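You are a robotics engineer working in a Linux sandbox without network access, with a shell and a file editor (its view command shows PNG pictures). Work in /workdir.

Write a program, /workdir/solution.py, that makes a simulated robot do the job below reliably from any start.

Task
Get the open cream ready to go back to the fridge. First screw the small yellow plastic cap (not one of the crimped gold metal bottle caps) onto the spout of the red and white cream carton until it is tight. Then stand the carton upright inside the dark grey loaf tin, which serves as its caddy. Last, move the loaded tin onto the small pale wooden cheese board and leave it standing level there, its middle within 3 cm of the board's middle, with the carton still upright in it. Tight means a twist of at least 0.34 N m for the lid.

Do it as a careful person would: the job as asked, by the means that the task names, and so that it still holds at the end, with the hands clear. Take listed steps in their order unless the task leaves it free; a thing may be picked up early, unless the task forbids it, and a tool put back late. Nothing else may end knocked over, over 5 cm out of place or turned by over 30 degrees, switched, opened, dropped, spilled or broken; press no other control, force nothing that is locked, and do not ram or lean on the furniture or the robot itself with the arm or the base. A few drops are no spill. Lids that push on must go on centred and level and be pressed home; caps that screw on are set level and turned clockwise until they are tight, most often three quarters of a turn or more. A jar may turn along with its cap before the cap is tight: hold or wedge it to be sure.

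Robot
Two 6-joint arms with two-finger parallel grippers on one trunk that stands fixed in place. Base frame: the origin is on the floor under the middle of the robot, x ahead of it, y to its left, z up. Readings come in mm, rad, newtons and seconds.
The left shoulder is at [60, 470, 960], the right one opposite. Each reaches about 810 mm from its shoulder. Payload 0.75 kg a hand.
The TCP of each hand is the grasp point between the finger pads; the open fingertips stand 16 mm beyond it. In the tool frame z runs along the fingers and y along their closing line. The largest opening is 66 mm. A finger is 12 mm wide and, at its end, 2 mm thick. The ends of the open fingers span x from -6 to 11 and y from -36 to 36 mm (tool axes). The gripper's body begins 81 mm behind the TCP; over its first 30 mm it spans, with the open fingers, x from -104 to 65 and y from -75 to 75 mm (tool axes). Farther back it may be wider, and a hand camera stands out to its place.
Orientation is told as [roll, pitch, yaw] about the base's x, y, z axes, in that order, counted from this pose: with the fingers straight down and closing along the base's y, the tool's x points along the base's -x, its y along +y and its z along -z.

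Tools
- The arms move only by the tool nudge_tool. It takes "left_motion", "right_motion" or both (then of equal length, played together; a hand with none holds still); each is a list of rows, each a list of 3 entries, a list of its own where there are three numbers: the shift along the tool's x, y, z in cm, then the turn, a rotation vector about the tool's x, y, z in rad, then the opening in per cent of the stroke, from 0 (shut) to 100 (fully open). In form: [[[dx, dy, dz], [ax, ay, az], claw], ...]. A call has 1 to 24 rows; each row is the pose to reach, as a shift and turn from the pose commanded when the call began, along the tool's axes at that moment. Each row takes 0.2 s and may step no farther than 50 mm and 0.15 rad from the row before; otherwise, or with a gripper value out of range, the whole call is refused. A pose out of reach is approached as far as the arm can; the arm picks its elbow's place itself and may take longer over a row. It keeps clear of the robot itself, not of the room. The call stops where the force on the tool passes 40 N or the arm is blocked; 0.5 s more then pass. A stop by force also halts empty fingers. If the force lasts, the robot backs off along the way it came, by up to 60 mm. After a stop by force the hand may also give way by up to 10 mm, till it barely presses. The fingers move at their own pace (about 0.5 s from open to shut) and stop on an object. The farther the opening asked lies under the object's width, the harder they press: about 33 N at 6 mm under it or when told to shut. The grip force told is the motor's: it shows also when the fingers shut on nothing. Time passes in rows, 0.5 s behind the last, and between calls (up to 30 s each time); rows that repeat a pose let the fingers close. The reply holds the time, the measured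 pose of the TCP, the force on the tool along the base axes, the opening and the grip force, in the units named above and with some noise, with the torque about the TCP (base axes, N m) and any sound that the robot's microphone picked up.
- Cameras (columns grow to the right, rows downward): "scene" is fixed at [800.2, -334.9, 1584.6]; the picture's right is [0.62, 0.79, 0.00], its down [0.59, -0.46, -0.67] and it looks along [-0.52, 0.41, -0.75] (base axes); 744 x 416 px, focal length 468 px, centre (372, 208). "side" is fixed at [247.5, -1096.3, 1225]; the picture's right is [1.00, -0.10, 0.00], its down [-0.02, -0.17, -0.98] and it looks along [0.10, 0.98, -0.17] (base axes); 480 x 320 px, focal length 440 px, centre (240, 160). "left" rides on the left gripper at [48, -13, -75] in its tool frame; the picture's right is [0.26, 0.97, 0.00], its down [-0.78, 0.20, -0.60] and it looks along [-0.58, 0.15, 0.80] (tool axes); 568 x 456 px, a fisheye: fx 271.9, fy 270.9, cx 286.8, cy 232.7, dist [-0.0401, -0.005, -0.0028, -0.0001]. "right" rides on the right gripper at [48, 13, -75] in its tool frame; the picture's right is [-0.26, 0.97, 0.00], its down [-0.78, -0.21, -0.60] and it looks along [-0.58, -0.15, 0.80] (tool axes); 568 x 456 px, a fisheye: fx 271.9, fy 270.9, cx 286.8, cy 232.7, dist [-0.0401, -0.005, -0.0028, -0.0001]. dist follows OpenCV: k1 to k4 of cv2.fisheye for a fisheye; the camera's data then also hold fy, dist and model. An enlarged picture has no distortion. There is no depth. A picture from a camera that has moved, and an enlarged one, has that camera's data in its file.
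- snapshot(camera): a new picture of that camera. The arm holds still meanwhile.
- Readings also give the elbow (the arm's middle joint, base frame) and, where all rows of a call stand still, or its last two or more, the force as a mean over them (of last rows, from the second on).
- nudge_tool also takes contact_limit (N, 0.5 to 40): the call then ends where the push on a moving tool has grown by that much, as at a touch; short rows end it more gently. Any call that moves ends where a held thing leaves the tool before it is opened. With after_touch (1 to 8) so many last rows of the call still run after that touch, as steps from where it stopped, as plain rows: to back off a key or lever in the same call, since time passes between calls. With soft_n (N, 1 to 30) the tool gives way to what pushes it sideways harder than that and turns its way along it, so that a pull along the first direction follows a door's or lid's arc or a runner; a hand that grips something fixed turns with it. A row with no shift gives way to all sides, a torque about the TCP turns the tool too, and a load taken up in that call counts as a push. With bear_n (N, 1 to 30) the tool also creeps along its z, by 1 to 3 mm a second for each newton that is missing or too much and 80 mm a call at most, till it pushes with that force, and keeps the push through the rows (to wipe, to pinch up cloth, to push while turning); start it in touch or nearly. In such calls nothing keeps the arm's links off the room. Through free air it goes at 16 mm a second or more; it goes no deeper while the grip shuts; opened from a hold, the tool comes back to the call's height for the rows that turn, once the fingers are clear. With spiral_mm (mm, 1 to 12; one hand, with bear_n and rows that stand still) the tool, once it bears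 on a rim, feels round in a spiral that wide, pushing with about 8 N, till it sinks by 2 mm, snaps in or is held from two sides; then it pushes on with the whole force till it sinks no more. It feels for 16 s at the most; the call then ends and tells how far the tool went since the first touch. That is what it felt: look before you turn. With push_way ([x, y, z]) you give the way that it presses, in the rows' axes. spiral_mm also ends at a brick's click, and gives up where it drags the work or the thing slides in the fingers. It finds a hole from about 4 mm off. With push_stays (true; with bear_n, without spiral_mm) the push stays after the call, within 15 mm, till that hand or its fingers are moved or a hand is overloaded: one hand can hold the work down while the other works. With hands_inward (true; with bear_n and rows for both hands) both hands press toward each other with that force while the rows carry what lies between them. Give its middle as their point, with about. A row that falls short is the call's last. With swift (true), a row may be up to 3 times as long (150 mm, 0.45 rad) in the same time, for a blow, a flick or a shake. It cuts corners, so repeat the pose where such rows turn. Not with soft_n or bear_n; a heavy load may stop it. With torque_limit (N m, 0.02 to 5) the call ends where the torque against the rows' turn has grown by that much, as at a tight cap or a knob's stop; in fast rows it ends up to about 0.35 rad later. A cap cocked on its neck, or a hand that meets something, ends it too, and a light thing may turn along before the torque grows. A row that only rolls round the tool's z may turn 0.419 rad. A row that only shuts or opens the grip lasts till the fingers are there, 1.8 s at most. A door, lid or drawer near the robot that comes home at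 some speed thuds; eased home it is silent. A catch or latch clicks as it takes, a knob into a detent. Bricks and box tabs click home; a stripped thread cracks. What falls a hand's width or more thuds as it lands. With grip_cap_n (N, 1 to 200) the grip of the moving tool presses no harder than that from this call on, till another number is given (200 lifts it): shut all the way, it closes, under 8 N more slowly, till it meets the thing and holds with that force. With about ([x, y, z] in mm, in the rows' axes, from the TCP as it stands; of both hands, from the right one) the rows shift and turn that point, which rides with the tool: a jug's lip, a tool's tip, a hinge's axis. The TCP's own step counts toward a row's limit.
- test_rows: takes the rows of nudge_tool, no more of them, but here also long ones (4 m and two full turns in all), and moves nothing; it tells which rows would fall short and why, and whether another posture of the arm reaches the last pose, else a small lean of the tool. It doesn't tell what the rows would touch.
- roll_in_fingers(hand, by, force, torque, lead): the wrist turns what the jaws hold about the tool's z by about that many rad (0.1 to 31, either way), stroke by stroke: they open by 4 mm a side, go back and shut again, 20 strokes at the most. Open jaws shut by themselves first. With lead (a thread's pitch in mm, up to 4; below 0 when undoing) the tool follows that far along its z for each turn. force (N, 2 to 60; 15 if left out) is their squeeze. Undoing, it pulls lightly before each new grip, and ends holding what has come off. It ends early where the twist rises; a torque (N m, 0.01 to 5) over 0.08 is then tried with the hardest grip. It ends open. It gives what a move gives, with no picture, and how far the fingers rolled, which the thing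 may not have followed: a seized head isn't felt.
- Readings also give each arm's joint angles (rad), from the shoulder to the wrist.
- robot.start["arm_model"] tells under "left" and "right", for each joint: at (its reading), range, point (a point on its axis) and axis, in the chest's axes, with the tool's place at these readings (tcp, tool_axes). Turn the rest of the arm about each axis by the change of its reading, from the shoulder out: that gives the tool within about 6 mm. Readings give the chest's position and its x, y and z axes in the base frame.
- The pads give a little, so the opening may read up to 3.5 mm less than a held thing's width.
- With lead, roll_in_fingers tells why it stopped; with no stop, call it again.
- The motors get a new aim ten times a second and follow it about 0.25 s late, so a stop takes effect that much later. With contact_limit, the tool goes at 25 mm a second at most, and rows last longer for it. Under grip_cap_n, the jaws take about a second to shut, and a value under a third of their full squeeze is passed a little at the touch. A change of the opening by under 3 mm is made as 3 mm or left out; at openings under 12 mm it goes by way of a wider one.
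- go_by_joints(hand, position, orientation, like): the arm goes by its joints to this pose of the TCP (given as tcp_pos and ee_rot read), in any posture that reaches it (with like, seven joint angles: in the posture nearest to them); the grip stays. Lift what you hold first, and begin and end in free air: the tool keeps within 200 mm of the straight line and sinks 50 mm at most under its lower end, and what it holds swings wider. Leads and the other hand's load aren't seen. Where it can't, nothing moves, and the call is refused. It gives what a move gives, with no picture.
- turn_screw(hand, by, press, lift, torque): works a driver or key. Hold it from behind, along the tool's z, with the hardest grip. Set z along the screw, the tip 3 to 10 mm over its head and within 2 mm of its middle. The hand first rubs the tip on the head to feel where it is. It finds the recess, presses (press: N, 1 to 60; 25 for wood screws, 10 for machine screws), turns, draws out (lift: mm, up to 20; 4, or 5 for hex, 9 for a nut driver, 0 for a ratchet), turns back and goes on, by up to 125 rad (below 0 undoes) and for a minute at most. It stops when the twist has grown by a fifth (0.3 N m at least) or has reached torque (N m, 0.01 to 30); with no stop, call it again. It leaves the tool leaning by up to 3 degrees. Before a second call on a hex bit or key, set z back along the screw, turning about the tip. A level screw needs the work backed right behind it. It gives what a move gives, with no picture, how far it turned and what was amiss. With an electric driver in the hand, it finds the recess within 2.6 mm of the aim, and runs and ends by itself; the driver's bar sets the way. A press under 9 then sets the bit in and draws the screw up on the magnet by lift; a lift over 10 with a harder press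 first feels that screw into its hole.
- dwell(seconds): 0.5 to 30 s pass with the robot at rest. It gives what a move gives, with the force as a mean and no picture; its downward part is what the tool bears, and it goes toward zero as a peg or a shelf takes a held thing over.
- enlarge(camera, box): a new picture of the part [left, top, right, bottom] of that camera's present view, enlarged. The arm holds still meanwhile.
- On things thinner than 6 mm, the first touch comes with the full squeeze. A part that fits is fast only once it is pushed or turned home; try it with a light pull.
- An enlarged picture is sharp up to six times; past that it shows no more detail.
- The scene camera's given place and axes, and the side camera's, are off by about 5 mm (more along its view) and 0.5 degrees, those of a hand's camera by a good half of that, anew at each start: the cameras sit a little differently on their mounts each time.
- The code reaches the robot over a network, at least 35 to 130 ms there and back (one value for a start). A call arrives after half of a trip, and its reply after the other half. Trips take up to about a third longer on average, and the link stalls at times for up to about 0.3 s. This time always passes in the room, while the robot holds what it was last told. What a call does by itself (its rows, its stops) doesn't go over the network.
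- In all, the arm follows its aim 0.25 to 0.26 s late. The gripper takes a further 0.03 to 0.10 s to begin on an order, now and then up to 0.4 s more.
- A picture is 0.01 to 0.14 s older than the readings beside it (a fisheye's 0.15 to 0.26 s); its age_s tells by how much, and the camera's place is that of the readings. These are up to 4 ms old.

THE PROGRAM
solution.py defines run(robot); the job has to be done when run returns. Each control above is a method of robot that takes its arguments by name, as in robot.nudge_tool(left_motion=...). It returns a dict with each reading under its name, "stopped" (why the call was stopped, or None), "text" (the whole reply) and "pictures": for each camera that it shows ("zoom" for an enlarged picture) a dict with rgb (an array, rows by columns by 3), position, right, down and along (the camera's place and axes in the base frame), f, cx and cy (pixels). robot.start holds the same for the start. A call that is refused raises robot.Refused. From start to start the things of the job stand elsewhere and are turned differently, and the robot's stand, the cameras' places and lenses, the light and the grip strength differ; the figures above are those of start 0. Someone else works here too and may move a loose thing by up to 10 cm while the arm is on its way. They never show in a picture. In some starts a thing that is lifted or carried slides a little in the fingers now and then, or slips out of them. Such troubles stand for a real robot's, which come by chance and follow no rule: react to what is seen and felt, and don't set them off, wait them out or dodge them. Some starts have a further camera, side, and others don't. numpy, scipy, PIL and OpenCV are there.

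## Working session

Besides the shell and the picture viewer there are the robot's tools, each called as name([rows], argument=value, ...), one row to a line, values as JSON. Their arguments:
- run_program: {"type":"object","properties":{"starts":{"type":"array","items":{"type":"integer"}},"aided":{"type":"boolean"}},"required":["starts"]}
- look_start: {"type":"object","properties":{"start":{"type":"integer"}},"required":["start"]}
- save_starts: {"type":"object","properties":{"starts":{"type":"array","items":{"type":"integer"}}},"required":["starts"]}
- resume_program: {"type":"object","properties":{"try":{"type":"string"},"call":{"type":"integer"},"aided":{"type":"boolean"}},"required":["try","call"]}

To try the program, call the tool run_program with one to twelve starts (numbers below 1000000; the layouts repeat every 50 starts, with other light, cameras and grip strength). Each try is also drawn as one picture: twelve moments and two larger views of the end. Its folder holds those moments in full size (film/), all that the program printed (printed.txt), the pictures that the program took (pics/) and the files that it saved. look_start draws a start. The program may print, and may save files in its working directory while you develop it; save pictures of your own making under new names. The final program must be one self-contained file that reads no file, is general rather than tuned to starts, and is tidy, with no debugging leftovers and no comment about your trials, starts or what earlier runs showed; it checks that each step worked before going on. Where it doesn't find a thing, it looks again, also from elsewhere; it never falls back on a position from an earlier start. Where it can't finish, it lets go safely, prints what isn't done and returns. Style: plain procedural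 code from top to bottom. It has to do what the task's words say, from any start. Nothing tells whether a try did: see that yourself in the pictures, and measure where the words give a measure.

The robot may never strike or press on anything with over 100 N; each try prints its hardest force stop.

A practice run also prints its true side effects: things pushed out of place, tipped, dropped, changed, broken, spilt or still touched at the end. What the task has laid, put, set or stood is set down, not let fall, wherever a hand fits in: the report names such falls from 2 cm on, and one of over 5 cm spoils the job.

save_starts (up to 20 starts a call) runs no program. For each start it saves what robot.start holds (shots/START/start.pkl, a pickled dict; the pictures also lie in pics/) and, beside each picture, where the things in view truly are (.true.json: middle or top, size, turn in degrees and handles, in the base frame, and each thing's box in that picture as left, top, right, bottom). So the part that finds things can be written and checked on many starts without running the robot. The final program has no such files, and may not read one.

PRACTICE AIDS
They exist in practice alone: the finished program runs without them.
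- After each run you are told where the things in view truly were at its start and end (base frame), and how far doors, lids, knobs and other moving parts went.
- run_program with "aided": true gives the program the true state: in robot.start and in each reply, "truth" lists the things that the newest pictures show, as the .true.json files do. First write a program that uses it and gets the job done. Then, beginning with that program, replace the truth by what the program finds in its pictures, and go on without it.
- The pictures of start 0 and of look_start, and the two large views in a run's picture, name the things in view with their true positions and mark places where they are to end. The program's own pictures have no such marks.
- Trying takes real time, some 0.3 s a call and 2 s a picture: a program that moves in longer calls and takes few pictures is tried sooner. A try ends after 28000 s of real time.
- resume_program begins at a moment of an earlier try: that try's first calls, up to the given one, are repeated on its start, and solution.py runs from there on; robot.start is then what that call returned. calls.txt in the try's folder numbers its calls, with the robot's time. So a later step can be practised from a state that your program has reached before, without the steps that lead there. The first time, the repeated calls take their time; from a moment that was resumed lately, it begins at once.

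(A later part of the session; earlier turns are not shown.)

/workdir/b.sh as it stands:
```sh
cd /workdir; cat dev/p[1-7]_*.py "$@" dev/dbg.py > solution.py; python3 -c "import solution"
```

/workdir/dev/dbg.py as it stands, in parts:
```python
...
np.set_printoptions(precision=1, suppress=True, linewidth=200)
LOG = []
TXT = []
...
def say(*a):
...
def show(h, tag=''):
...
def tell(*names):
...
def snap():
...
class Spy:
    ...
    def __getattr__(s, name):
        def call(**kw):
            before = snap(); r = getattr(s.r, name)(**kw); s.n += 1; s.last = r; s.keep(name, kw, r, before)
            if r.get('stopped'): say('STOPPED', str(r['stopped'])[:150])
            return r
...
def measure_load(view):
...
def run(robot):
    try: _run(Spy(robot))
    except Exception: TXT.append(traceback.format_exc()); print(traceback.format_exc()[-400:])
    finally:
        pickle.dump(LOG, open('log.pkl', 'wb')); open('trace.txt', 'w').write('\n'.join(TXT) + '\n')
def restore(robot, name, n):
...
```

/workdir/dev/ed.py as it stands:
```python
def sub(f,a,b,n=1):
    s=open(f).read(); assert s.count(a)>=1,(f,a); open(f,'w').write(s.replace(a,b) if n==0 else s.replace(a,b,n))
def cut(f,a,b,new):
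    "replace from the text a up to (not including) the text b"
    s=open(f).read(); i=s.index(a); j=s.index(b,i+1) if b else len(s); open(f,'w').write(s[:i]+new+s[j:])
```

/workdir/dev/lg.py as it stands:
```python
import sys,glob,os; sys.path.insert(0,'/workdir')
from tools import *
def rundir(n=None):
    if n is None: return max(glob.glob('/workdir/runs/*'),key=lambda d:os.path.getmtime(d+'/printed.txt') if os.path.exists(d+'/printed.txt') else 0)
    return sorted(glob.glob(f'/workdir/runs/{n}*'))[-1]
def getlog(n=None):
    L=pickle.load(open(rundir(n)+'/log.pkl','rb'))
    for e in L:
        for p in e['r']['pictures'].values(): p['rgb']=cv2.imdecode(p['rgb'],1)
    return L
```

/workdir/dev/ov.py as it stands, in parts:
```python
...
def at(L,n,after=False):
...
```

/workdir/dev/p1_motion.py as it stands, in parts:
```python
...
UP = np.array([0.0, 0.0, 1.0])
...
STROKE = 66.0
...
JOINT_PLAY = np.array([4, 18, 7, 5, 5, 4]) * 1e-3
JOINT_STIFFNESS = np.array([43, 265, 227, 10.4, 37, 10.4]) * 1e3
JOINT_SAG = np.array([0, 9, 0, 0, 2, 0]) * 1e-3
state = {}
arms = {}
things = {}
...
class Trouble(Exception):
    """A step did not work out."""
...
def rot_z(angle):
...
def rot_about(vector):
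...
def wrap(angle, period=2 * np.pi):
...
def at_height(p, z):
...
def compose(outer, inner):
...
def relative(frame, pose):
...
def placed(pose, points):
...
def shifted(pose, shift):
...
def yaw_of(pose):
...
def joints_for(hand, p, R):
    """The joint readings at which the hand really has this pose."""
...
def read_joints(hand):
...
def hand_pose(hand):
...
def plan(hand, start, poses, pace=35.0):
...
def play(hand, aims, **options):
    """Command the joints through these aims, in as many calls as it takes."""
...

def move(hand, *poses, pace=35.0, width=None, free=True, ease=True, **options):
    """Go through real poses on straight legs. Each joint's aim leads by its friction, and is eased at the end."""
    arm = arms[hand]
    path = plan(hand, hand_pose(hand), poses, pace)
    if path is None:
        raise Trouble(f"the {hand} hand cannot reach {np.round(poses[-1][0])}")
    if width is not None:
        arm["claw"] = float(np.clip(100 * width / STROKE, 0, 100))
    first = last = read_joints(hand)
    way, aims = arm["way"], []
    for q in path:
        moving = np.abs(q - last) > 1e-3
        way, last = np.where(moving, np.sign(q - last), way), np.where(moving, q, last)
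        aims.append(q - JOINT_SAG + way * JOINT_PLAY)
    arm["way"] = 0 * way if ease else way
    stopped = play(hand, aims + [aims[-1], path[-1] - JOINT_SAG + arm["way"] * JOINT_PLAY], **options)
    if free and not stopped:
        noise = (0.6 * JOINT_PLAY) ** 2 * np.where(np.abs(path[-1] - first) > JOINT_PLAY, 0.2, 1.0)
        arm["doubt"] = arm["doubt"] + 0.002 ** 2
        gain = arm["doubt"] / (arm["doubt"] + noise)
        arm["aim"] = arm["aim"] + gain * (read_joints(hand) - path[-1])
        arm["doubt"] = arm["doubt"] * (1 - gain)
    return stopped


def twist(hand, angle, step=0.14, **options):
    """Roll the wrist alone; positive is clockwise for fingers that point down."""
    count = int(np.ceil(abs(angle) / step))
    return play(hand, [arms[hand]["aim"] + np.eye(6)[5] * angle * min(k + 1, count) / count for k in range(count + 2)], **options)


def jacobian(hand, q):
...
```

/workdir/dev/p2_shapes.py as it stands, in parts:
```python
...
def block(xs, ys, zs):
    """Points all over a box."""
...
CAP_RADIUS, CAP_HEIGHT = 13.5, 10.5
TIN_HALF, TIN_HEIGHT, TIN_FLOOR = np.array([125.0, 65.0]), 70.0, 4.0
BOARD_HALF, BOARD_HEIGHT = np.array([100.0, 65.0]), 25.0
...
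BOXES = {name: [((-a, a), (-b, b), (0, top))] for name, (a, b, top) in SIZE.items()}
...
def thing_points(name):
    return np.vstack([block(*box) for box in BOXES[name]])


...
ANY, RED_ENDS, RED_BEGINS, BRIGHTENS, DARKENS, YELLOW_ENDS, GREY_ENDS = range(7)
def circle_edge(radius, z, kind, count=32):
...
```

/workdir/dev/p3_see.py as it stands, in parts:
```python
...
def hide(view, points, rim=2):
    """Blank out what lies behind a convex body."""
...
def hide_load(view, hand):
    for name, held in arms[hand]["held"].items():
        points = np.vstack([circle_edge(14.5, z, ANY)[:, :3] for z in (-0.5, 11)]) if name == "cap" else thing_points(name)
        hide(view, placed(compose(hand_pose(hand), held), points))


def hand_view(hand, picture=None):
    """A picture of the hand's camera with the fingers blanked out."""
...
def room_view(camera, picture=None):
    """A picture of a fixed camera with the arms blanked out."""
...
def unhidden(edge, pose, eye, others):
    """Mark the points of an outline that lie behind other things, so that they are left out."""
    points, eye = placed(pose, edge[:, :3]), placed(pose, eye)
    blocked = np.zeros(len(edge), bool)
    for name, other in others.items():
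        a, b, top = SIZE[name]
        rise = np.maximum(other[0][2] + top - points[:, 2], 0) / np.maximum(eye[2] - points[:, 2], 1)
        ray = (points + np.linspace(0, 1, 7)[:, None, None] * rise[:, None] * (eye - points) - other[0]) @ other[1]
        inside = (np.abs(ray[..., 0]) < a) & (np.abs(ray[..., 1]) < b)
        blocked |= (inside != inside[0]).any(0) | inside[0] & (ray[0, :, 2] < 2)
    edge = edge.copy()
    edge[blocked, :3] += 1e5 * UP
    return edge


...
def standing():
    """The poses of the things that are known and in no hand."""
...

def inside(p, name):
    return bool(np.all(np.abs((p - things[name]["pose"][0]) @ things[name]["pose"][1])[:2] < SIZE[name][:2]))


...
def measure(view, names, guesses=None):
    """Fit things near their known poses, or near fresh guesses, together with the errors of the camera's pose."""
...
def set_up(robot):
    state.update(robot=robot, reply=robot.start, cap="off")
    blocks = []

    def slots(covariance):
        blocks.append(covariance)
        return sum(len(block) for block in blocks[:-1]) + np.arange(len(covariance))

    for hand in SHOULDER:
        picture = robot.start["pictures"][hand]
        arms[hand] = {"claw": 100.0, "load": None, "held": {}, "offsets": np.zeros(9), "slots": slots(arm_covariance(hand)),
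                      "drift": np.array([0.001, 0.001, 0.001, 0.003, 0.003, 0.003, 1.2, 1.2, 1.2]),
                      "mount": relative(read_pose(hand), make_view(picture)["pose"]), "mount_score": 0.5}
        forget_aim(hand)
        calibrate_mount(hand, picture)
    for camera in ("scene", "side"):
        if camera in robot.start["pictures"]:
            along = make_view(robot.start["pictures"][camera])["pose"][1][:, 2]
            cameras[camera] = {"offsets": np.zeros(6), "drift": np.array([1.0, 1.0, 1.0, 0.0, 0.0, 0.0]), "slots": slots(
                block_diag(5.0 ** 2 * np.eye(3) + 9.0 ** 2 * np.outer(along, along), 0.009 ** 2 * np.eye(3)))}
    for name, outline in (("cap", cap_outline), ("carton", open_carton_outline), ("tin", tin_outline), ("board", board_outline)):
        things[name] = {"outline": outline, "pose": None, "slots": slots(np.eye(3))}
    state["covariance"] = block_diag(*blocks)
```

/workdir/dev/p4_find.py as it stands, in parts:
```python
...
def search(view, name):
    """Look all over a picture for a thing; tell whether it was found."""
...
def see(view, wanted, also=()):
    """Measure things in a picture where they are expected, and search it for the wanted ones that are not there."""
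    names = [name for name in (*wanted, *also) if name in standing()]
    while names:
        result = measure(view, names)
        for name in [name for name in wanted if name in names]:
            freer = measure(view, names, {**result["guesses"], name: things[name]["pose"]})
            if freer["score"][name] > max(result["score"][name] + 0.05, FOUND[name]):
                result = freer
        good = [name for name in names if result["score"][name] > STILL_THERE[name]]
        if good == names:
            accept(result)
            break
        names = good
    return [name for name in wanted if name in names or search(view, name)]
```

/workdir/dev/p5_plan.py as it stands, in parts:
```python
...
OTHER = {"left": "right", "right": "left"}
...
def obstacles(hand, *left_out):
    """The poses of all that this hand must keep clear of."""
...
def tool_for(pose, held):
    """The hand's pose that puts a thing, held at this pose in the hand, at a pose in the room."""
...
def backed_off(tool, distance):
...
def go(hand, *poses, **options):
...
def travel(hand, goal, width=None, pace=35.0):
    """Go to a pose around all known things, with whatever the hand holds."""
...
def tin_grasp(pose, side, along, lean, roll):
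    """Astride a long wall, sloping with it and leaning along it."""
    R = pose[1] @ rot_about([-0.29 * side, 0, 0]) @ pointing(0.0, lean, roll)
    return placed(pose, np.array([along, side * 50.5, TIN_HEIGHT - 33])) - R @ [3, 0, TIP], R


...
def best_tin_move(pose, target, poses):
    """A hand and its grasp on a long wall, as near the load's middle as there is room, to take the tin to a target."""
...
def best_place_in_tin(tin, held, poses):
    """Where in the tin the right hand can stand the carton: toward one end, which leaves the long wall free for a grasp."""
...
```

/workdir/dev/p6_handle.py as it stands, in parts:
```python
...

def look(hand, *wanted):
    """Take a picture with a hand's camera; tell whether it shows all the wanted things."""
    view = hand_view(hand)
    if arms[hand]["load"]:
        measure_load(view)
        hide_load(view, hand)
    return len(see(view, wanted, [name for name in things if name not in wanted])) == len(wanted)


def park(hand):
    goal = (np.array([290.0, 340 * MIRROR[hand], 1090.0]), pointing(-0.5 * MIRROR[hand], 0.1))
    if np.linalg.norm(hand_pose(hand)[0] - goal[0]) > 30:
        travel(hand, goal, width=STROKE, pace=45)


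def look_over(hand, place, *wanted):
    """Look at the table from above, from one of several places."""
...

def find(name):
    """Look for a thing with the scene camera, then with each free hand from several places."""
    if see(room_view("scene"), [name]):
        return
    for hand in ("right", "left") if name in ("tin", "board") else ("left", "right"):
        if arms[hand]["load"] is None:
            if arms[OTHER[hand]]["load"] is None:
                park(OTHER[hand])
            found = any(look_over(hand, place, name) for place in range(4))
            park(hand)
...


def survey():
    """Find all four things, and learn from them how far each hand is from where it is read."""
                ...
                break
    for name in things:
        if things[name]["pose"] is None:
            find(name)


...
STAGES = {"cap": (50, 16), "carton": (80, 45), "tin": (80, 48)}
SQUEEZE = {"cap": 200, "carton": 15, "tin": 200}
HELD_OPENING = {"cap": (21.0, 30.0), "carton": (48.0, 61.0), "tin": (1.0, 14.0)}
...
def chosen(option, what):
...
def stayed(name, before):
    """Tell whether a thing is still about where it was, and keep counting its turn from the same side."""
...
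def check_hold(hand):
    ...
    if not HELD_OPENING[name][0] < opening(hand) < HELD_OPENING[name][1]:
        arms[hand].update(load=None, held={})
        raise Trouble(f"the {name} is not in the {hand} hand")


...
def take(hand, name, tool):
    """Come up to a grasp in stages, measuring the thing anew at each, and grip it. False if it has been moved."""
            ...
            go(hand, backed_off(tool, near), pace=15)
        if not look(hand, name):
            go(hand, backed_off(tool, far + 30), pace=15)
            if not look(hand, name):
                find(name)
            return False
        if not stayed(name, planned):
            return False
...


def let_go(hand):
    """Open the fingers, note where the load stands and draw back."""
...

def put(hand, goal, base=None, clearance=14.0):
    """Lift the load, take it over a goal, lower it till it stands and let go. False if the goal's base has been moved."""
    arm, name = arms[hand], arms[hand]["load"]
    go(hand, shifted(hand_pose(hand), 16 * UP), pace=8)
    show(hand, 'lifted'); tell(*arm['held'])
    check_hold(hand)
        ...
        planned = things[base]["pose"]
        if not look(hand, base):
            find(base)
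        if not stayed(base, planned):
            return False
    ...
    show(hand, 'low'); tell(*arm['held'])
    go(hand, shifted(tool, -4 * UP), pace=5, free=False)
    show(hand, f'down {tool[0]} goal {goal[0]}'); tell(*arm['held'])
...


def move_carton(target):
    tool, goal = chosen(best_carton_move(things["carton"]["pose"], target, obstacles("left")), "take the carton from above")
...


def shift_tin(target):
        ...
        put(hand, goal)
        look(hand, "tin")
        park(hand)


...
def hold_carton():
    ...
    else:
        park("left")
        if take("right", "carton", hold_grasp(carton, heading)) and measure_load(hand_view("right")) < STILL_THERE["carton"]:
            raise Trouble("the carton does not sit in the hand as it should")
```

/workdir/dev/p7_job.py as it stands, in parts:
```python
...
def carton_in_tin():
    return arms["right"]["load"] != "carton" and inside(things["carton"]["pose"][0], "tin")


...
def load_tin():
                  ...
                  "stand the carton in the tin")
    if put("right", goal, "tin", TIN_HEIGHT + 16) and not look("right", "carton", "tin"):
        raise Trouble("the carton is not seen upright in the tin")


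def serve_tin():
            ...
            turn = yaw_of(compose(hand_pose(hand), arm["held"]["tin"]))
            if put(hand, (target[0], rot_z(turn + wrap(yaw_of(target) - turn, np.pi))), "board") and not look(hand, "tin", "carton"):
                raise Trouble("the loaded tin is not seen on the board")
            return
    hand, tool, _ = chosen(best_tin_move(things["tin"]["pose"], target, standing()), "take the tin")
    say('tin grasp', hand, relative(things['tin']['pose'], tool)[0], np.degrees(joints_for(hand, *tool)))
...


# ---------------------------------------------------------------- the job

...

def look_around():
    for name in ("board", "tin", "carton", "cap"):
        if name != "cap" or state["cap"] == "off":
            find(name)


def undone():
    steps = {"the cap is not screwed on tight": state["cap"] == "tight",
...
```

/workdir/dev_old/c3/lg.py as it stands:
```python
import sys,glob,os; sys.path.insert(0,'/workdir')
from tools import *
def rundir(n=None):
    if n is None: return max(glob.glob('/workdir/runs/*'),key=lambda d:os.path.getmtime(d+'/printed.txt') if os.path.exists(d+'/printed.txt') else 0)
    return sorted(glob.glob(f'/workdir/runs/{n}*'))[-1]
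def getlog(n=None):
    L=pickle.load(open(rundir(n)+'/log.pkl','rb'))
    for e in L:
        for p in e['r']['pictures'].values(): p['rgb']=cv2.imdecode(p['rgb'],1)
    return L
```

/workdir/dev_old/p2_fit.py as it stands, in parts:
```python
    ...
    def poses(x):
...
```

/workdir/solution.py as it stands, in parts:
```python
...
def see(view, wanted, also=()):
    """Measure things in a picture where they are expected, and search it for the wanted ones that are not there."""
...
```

View /workdir/v/a.jpg

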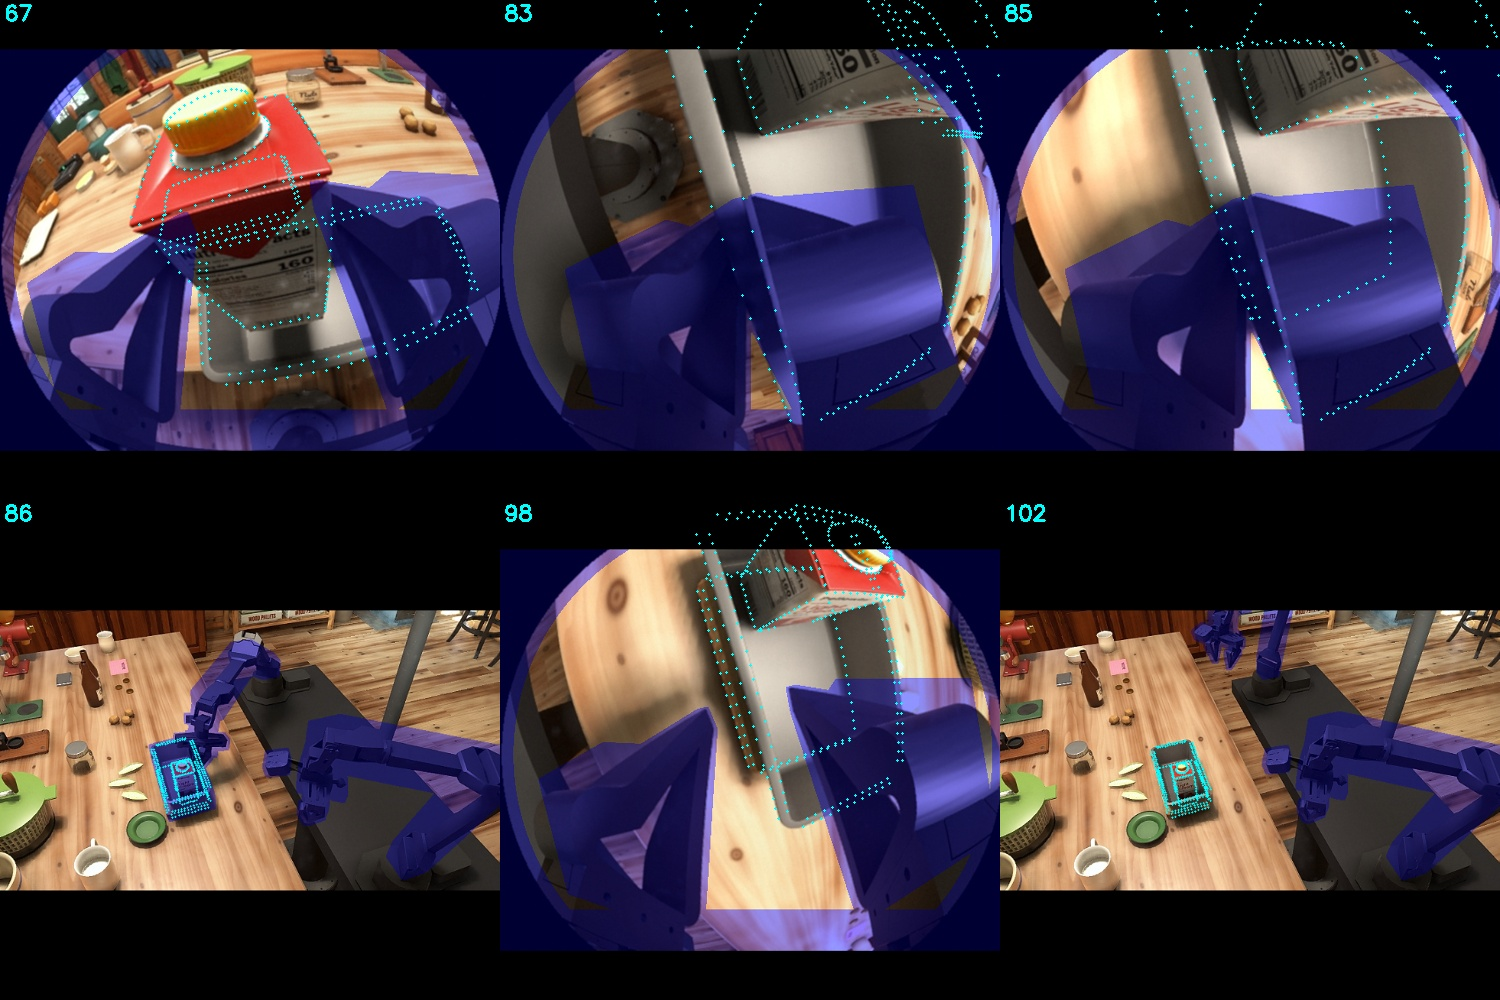

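```bash
cd /workdir && python3 - <<'E'
import sys; sys.path.insert(0,'dev')
from ed import *
cut('dev/p1_motion.py','def move(','def twist(','''def move(hand, *poses, pace=35.0, width=None, weight=None, free=True, ease=True):
    """Go through real poses on straight legs, changing over to bear a new weight (N) on the way.

    Each joint's aim leads by its friction and is eased at the end. In free air, what is missed corrects later aims."""
    arm = arms[hand]
    path = plan(hand, hand_pose(hand), poses, pace)
    if path is None:
        raise Trouble(f"the {hand} hand cannot reach {np.round(poses[-1][0])}")
    if width is not None:
        arm["claw"] = float(np.clip(100 * width / STROKE, 0, 100))
    first = last = read_joints(hand)
    weights = np.linspace(arm["weight"], arm["weight"] if weight is None else weight, len(path) + 1)[1:]
    way, aims = arm["way"], []
    for q, arm["weight"] in zip(path, weights):
        moving = np.abs(q - last) > 1e-3
        way, last = np.where(moving, np.sign(q - last), way), np.where(moving, q, last)
        aims.append(q - JOINT_SAG + way * JOINT_PLAY + arm["weight"] * jacobian(hand, q)[2] / JOINT_STIFFNESS)
    arm["way"] = 0 * way if ease else way
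    stopped = play(hand, aims + [aims[-1], aims[-1] + (arm["way"] - way) * JOINT_PLAY])
    if free and not stopped:
        noise = (0.6 * JOINT_PLAY) ** 2 * np.where(np.abs(path[-1] - first) > JOINT_PLAY, 0.2, 1.0)
        arm["doubt"] = arm["doubt"] + 0.002 ** 2
        gain = arm["doubt"] / (arm["doubt"] + noise)
        arm["aim"] = arm["aim"] + gain * (read_joints(hand) - path[-1])
        arm["doubt"] = arm["doubt"] * (1 - gain)
    return stopped


''')
sub('dev/p1_motion.py','''    for q, arm["weight"] in zip(path, weights):''','''    for q, borne in zip(path, weights):''')
sub('dev/p1_motion.py','''JOINT_PLAY + arm["weight"] * jacobian(hand, q)[2] / JOINT_STIFFNESS)
    arm["way"] = 0 * way if ease else way
''','''JOINT_PLAY + borne * jacobian(hand, q)[2] / JOINT_STIFFNESS)
    arm["way"], arm["weight"] = 0 * way if ease else way, weights[-1]
''')
sub('dev/p3_see.py','"load": None, "held": {}, "offsets"','"load": None, "held": {}, "weight": 0.0, "offsets"')
sub('dev/p3_see.py','''        points = np.vstack([circle_edge(14.5, z, ANY)[:, :3] for z in (-0.5, 11)]) if name == "cap" else thing_points(name)
        hide(view, placed(compose(hand_pose(hand), held), points))
''','''        hide(view, placed(compose(hand_pose(hand), held), thing_points(name)), 3)
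''')
sub('dev/p3_see.py','''        inside = (np.abs(ray[..., 0]) < a) & (np.abs(ray[..., 1]) < b)
        blocked |= (inside != inside[0]).any(0) | inside[0] & (ray[0, :, 2] < 2)
''','''        taper = TIN_SLOPE * np.maximum(top - 8 - ray[..., 2], 0) * (name == "tin")
        within = (np.abs(ray[..., 0]) < a - taper) & (np.abs(ray[..., 1]) < b - taper)
        blocked |= (within != within[0]).any(0) | within[0] & (ray[0, :, 2] < 2)
''')
sub('dev/p2_shapes.py','TIN_HALF, TIN_HEIGHT, TIN_FLOOR = np.array([125.0, 65.0]), 70.0, 4.0','TIN_HALF, TIN_HEIGHT, TIN_FLOOR, TIN_SLOPE = np.array([125.0, 65.0]), 70.0, 4.0, 0.29')
sub('dev/p2_shapes.py','''    return np.vstack([block(*box) for box in BOXES[name]])
''','''    points = np.vstack([block(*box) for box in BOXES[name]])
    if name == "cap":
        return np.vstack([circle_edge(CAP_RADIUS + 0.5, z, ANY)[:, :3] for z in (0, CAP_HEIGHT)])
    if name == "tin":
        points[:, :2] *= 1 - TIN_SLOPE * (TIN_HEIGHT - points[:, 2:]) / TIN_HALF
    return points
''')
sub('dev/p5_plan.py','rot_about([-0.29 * side, 0, 0])','rot_about([-TIN_SLOPE * side, 0, 0])')
cut('dev/p6_handle.py','def look(','def park(','''def look(camera, *wanted):
    """Take a picture with a hand's camera or a fixed one; return the wanted things that it does not show."""
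    view = hand_view(camera) if camera in arms else room_view(camera)
    if camera in arms:
        if arms[camera]["load"]:
            measure_load(view)
        for hand in arms:
            hide_load(view, hand)
    seen = see(view, wanted, [name for name in things if name not in wanted])
    return [name for name in wanted if name not in seen]


''')
cut('dev/p6_handle.py','def find(','def survey(','''def find(*names, first=None):
    """Look for things with one camera after another as they stand, then with each free hand from several places."""
    free = [hand for hand in ("left", "right") if arms[hand]["load"] is None]
    for camera in dict.fromkeys([first or "scene", "scene", *free]):
        names = names and look(camera, *names)
    for hand in free if names else ():
        park(hand)
    for hand in free if "cap" in names or "carton" in names else free[::-1]:
        for place in range(4):
            names = names and look_over(hand, place, *names)
        if np.linalg.norm(hand_pose(hand)[0][2] - 1080) < 30:
            park(hand)
        names = names and look("scene", *names)
    if names:
        raise Trouble(f"the {names[0]} was not found")


''')
sub('dev/p6_handle.py','''    for hand in free if names else ():
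        park(hand)
    for hand in free if "cap" in names or "carton" in names else free[::-1]:
        for place in range(4):
            names = names and look_over(hand, place, *names)
        if np.linalg.norm(hand_pose(hand)[0][2] - 1080) < 30:
            park(hand)
        names = names and look("scene", *names)
''','''    for hand in free if "cap" in names or "carton" in names else free[::-1]:
        if names:
            if OTHER[hand] in free:
                park(OTHER[hand])
            for place in range(4):
                names = names and look_over(hand, place, *names)
            park(hand)
            names = names and look("scene", *names)
''')
cut('dev/p6_handle.py','    for name in things:\n        if things[name]["pose"] is None:\n            find(name)','\n\n# ----','''    find(*[name for name in things if things[name]["pose"] is None])
''')
sub('dev/p6_handle.py','''        if not look(hand, name):
            go(hand, backed_off(tool, far + 30), pace=15)
            if not look(hand, name):
                find(name)
            return False
''','''        if look(hand, name):
            go(hand, backed_off(tool, far + 30), pace=15)
            find(name, first=hand)
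            return False
''')
sub('dev/p6_handle.py','''    go(hand, shifted(hand_pose(hand), 16 * UP), pace=8)
''','''    go(hand, shifted(hand_pose(hand), 16 * UP), pace=8, weight=sum(WEIGHT[other] for other in arm["held"]))
''')
sub('dev/p6_handle.py','''        if not look(hand, base):
            find(base)
''','''        find(base, first=OTHER[hand] if name == "tin" else hand)
''')
sub('dev/p6_handle.py','go(hand, shifted(tool, -4 * UP), pace=5, free=False)','go(hand, shifted(tool, -3 * UP), pace=3, weight=0.0, free=False)')
sub('dev/p6_handle.py','''        arms[hand].update(load=None, held={})
        raise''','''        arms[hand].update(load=None, held={}, weight=0.0)
        raise''')
sub('dev/p6_handle.py','SQUEEZE = {','WEIGHT = {"cap": 0.0, "carton": 2.5, "tin": 3.5}\nSQUEEZE = {')
sub('dev/p6_handle.py','''        look(hand, "tin")
        park(hand)''','''        park(hand)
        find("tin")''')
sub('dev/p7_job.py','''    if put("right", goal, "tin", TIN_HEIGHT + 16) and not look("right", "carton", "tin"):
        raise Trouble("the carton is not seen upright in the tin")
''','''    if put("right", goal, "tin", TIN_HEIGHT + 16):
        find("carton", "tin", first="right")
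''')
sub('dev/p7_job.py','''            if put(hand, (target[0], rot_z(turn + wrap(yaw_of(target) - turn, np.pi))), "board") and not look(hand, "tin", "carton"):
                raise Trouble("the loaded tin is not seen on the board")
            return
''','''            put(hand, (target[0], rot_z(turn + wrap(yaw_of(target) - turn, np.pi))), "board")
            return
''')
cut('dev/p7_job.py','def look_around','def undone','''def look_around():
    find("tin", "board", "carton", *["cap"] * (state["cap"] == "off"))


''')
sub('dev/p7_job.py','''    return arms["right"]["load"] != "carton" and inside(things["carton"]["pose"][0], "tin")''','''    return arms["right"]["load"] != "carton" and inside(things["carton"]["pose"][0], "tin")''')
sub('dev/dbg.py','''before = snap(); r = getattr(s.r, name)(**kw); s.n += 1;''','''before = snap(); t0 = os.times().elapsed; r = getattr(s.r, name)(**kw); REAL[name] = REAL.get(name, 0) + os.times().elapsed - t0; s.n += 1;''')
sub('dev/dbg.py','LOG = []','import os\nREAL = {}\nLOG = []')
sub('dev/dbg.py',"        pickle.dump(LOG","        say('REAL', {k: int(v) for k, v in REAL.items()}, 'cpu', time.process_time())\n        pickle.dump(LOG")
E
sh b.sh; cat > dev/t13.py <<'E'
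import sys; sys.path.insert(0,'dev')
from ov import *
from solution import *
L=getlog('019_start12')
for n in (67,68,86,88,90,92,98,102,104):
    v=at(L,n)
    for h in arms: hide_load(v,h)
    print(n,L[n]['kw'],{k:round(x,2) for k,x in measure(v,list(standing()))['score'].items()})
E
python3 dev/t13.py
```

```text
67 {'camera': 'right'} {'tin': 0.41, 'board': 0.0}
68 {'camera': 'scene'} {'tin': 0.61, 'board': 0.61}
86 {'camera': 'scene'} {'board': 0.12}
88 {'camera': 'left'} {'board': 0.51}
90 {'camera': 'left'} {'board': 0.49}
92 {'camera': 'left'} {'board': 0.41}
98 {'camera': 'right'} {'carton': 0.5, 'tin': 0.44, 'board': 0.45}
102 {'camera': 'scene'} {'carton': 0.57, 'tin': 0.73, 'board': 0.26}
104 {'camera': 'right'} {'carton': 0.44, 'tin': 0.61, 'board': 0.37}
```

```bash
cd /workdir && cat > dev/t13.py <<'E'
import sys; sys.path.insert(0,'dev')
from ov import *
from solution import *
L=getlog('019_start12')
for n in (86,88,90,92,98,102,104,110):
    v=at(L,n)
    for h in arms: hide_load(v,h)
    B=things['board']['pose']; out=[]
    for d in ((0,0),(30,0),(-30,0),(0,35),(0,-35),(-60,40),(50,-50),(0,80),(-90,0)):
        things['board']['pose']=shifted(B,np.array([*d,0.]))
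        a=measure(v,['board'])['score']['board']; b=measure(v,['board'],{'board':things['board']['pose']})['score']['board']
        out.append(f'{a:.2f}/{b:.2f}')
    print(n,L[n]['kw']['camera'],*out)
E
python3 dev/t13.py;  python3 dev/ov.py 019_start12 88,92,104,110
```

```text
86 scene 0.12/0.28 0.26/0.33 0.06/0.21 0.17/0.20 0.00/0.10 0.15/0.19 0.05/0.13 0.04/0.05 0.08/0.17
88 left 0.51/0.41 0.00/0.35 0.15/0.33 0.23/0.18 0.49/0.36 0.09/0.11 0.00/0.00 0.06/0.09 0.11/0.12
90 left 0.49/0.46 0.34/0.54 0.19/0.47 0.25/0.17 0.37/0.33 0.11/0.10 0.00/0.00 0.14/0.20 0.08/0.08
92 left 0.41/0.42 0.03/0.33 0.20/0.26 0.21/0.40 0.36/0.30 0.12/0.16 0.00/0.00 0.05/0.09 0.14/0.16
98 right 0.45/0.14 0.00/0.00 0.08/0.09 0.37/0.26 0.34/0.18 0.09/0.06 0.00/0.00 0.24/0.22 0.05/0.10
102 scene 0.23/0.39 0.30/0.33 0.14/0.56 0.15/0.40 0.05/0.32 0.10/0.16 0.11/0.19 0.04/0.13 0.05/0.15
104 right 0.49/0.35 0.00/0.00 0.16/0.16 0.22/0.15 0.09/0.14 0.03/0.07 0.03/0.04 0.24/0.25 0.07/0.14
110 right 0.40/0.51 0.00/0.00 0.12/0.33 0.25/0.18 0.07/0.18 0.03/0.10 0.04/0.06 0.23/0.21 0.09/0.12
```

View /workdir/v/a.jpg

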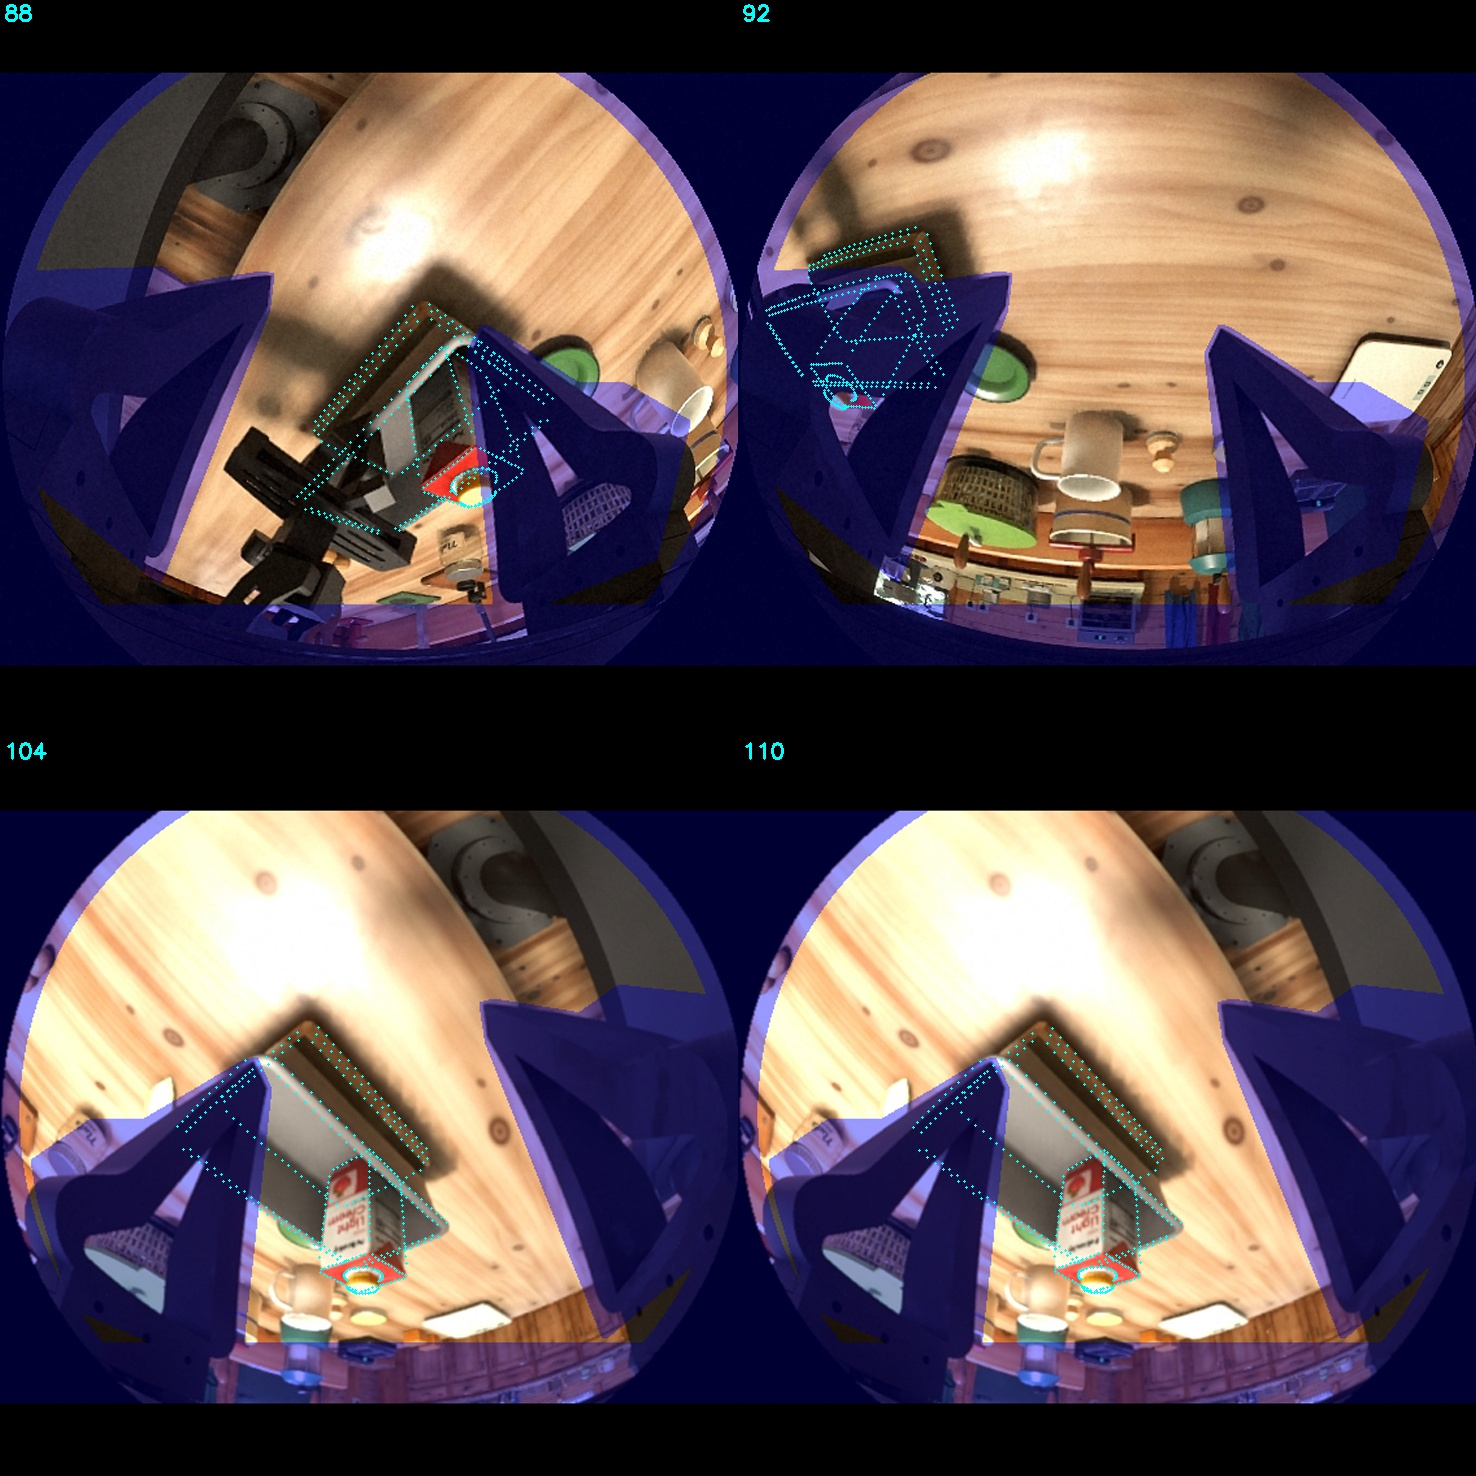

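```bash
cd /workdir && python3 - <<'E'
import sys; sys.path.insert(0,'dev')
from ed import *
sub('dev/p3_see.py','def inside(','''def pose_of(name):
    for hand, arm in arms.items():
        if name in arm["held"]:
            return compose(hand_pose(hand), arm["held"][name])
    return things[name]["pose"]


def board_covered():
    board, tin = pose_of("board"), pose_of("tin")
    return bool(board and tin and np.all(np.abs(relative(board, tin)[0][:2]) < [170, 105]))


def inside(''')
sub('dev/p4_find.py','''    names = [name for name in (*wanted, *also) if name in standing()]
''','''    names = [name for name in (*wanted, *also) if name in standing() and not (name == "board" and board_covered())]
''')
sub('dev/p4_find.py','''if name in names or search(view, name)]''','''if name in names or name == "board" and board_covered() or search(view, name)]''')
cut('dev/p6_handle.py','def put(','def move_carton','''def lift(hand):
    go(hand, shifted(hand_pose(hand), 16 * UP), pace=8, weight=sum(WEIGHT[name] for name in arms[hand]["held"]))
    show(hand, 'lifted'); tell(*arms[hand]['held'])
    check_hold(hand)
    measure_load(hand_view(hand))


def tool_at(hand, goal):
    """The hand's pose that puts its load at a goal."""
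    return tool_for(goal, arms[hand]["held"][arms[hand]["load"]])


def carry(hand, goal, clearance=16.0):
    travel(hand, shifted(tool_at(hand, goal), clearance * UP), pace=20)
    show(hand, f'over {tool_at(hand, goal)[0] + clearance * UP}'); tell()
    check_hold(hand)


def set_down(hand, goal):
    """Lower the load from above a goal till it stands, and let go."""
    tool = tool_at(hand, goal)
    go(hand, (at_height(tool[0], hand_pose(hand)[0][2] - 2), tool[1]), shifted(tool, 12 * UP), pace=12, ease=False)
    show(hand, 'low'); tell(*arms[hand]['held'])
    go(hand, shifted(tool, -3 * UP), pace=3, weight=0.0, free=False)
    show(hand, f'down {tool[0]} goal {goal[0]}'); tell(*arms[hand]['held'])
    check_hold(hand)
    let_go(hand)


def put(hand, goal):
    lift(hand)
    carry(hand, goal)
    set_down(hand, goal)


''')
cut('dev/p7_job.py','    park("left")\n    goal = chosen','# ---------------------------------------------------------------- the job','''    park("left")
    lift("right")
    for _ in range(4):
        tin = things["tin"]["pose"]
        goal = chosen(best_place_in_tin(tin, arms["right"]["held"]["carton"], obstacles("right")), "stand the carton in the tin")
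        carry("right", goal, TIN_HEIGHT + 16)
        find("tin", first="right")
        if stayed("tin", tin):
            set_down("right", compose(things["tin"]["pose"], relative(tin, goal)))
            return find("carton", "tin", first="right")
    raise Trouble("the tin was never where it had been seen")


def board_shows(hand):
    """Tell whether this hand's camera makes out the board's edges in the shadow under the carried tin."""
    view = hand_view(hand)
    hide_load(view, OTHER[hand])
    score = measure(view, ["board"])["score"]["board"]
    say('board shows', score)
    return score > 0.3


def serve_tin():
    """Take the loaded tin by its wall and stand it on the board."""
    hand, tool, _ = chosen(best_tin_move(things["tin"]["pose"], shifted(things["board"]["pose"], BOARD_HEIGHT * UP), standing()),
                           "take the tin")
    say('tin grasp', hand, relative(things['tin']['pose'], tool)[0], np.degrees(joints_for(hand, *tool)))
    park(OTHER[hand])
    if not take(hand, "tin", tool):
        return
    lift(hand)
    for attempt in range(4):
        board, turn = things["board"]["pose"], yaw_of(things["tin"]["pose"])
        find("board")
        settled = stayed("board", board) and attempt > 0
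        board = things["board"]["pose"]
        goal = (board[0] + BOARD_HEIGHT * UP, rot_z(turn + wrap(yaw_of(board) - turn, np.pi)))
        carry(hand, goal)
        if settled or board_shows(OTHER[hand]):
            measure_load(hand_view(hand))
            return set_down(hand, goal)
        carry(hand, things["tin"]["pose"], BOARD_HEIGHT + 16)
    raise Trouble("the board was never where it had been seen")


''')
E
sh b.sh
```

```text
(no output)
```

run_program(starts=[14,2,0], aided=true)

```text
start 14: the program ran to its end; ended at 143 s after 84 calls; force stops 0; side effects: none; picture: runs/020_start14/film.png
truly, at the start (base frame, mm): light cream carton middle [335.0, 43.0, 926.0], turned 80.0 degrees; loaf tin top [355.0, -142.0, 864.0], turned 90.0 degrees; loaf tin middle [355.0, -142.0, 895.0], turned 90.0 degrees; cheese board middle [525.0, -66.0, 872.0], turned 90.0 degrees; lid middle [420.0, 194.0, 865.0], turned 90.0 degrees; endive leaf middle [665.0, -206.0, 865.0], turned -166.0 degrees; endive leaf middle [670.0, -84.0, 865.0], turned 148.0 degrees
truly, at the end (base frame, mm): light cream carton middle [517.0, -8.0, 955.0], turned 91.0 degrees; loaf tin top [526.0, -62.0, 889.0], turned 90.0 degrees; loaf tin middle [526.0, -62.0, 920.0], turned 90.0 degrees; cheese board middle [525.0, -66.0, 872.0], turned 90.0 degrees; lid middle [517.0, -8.0, 1020.0], turned -16.0 degrees; walnut middle [635.0, -445.0, 875.0], turned 90.0 degrees; walnut middle [650.0, -402.0, 875.0], turned 140.0 degrees
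done

start 2: the program ran to its end; ended at 182 s after 110 calls; force stops 3, the hardest at 40 N; side effects: endive was pushed out of place; butter dish was pushed out of place; cheese board was pushed out of place; loaf tin is still touched; picture: runs/020_start2/film.png
truly, at the start (base frame, mm): light cream carton middle [411.0, 125.0, 926.0], turned 130.0 degrees; loaf tin top [373.0, -174.0, 864.0], turned 90.0 degrees; loaf tin middle [373.0, -174.0, 895.0], turned 90.0 degrees; cheese board middle [525.0, -53.0, 872.0], turned 90.0 degrees; lid middle [420.0, 207.0, 865.0], turned 90.0 degrees; butter dish middle [650.0, 67.0, 872.0], turned 90.0 degrees
truly, at the end (base frame, mm): light cream carton middle [633.0, 70.0, 957.0], turned 94.0 degrees; loaf tin top [614.0, 13.0, 892.0], turned 92.0 degrees; loaf tin middle [616.0, 13.0, 923.0], turned 92.0 degrees; cheese board middle [629.0, 6.0, 872.0], turned 92.0 degrees; lid middle [636.0, 70.0, 1022.0], turned -26.0 degrees; endive leaf middle [718.0, -64.0, 865.0], turned 101.0 degrees; endive leaf middle [700.0, -138.0, 865.0], turned 170.0 degrees; endive leaf middle [665.0, -193.0, 865.0], turned -166.0 degrees; butter dish middle [747.0, 89.0, 872.0], turned 71.0 degrees; cream jug middle [780.0, 164.0, 910.0], turned 90.0 degrees; lid middle [810.0, -253.0, 944.0], turned -90.0 degrees; nut jar middle [810.0, -253.0, 904.0], turned -90.0 degrees; walnut middle [650.0, -402.0, 875.0], turned 140.0 degrees; salad spinner crank middle [958.0, -53.0, 1033.0], turned to 0.0 degrees (shut 0.0, open 360.0); walnut middle [692.0, -420.0, 875.0], turned -170.0 degrees; wax applicator middle [810.0, 330.0, 887.0], turned 90.0 degrees
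truly, parts that move: salad spinner crank turns from 0 (shut) to 360 (open) degrees: 0 at the start, 0 to 0 on the way, 0 at the end; spinner lid turns from 0 (shut) to 100 (open) degrees: -0 at the start, -0 to -0 on the way, -0 at the end
trouble: the right hand has no free way to [574.  10. 953.]
trouble: the right hand was stopped: stopped in row 22 (right hand): the force on the tool passed its limit at 40 N (the readings are from after the stop); the commanded pose is now the measured one
trouble: the right hand was stopped: stopped in row 3 (right hand): the force on the tool passed its limit at 40 N (the readings are from after the stop); the commanded pose is now the measured one
trouble: the right hand was stopped: stopped in row 1 (right hand): the force on the tool passed its limit at 40 N (the readings are from after the stop); the commanded pose is now the measured one
not done: ['the tin does not stand on the board']

start 0: the program ran to its end; ended at 343 s after 181 calls; force stops 1, the hardest at 40 N; side effects: loaf tin is still touched; picture: runs/020_start0/film.png
truly, at the start (base frame, mm): light cream carton middle [491.0, 131.0, 926.0], turned 67.0 degrees; loaf tin top [359.0, -64.0, 864.0], turned 90.0 degrees; loaf tin middle [359.0, -64.0, 895.0], turned 90.0 degrees; cheese board middle [525.0, -41.0, 872.0], turned 90.0 degrees; lid middle [420.0, 219.0, 865.0], turned 90.0 degrees; butter dish middle [650.0, 79.0, 872.0], turned 90.0 degrees
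truly, at the end (base frame, mm): light cream carton middle [502.0, 11.0, 956.0], turned 0.0 degrees; loaf tin top [509.0, -44.0, 889.0], turned 90.0 degrees; loaf tin middle [509.0, -44.0, 920.0], turned 90.0 degrees; cheese board middle [525.0, -41.0, 872.0], turned 90.0 degrees; lid middle [502.0, 11.0, 1020.0], turned -76.0 degrees; endive leaf middle [670.0, -59.0, 865.0], turned 148.0 degrees; butter dish middle [650.0, 79.0, 872.0], turned 90.0 degrees; endive leaf middle [665.0, -181.0, 865.0], turned -166.0 degrees; endive leaf middle [700.0, -126.0, 865.0], turned 170.0 degrees; lid middle [810.0, -241.0, 944.0], turned -90.0 degrees; nut jar middle [810.0, -241.0, 904.0], turned -90.0 degrees; walnut middle [650.0, -402.0, 875.0], turned 140.0 degrees; cream jug middle [780.0, 176.0, 910.0], turned 90.0 degrees; walnut middle [635.0, -445.0, 875.0], turned 90.0 degrees; walnut middle [692.0, -420.0, 875.0], turned -170.0 degrees
trouble: the cap does not sit in the hand as it should
trouble: the cap does not sit in the hand as it should
trouble: the cap does not sit in the hand as it should
trouble: the right hand was stopped: stopped in row 3 (right hand): the force on the tool passed its limit at 40 N (the readings are from after the stop); the commanded pose is now the measured one
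not done: ['the tin does not stand on the board']
```

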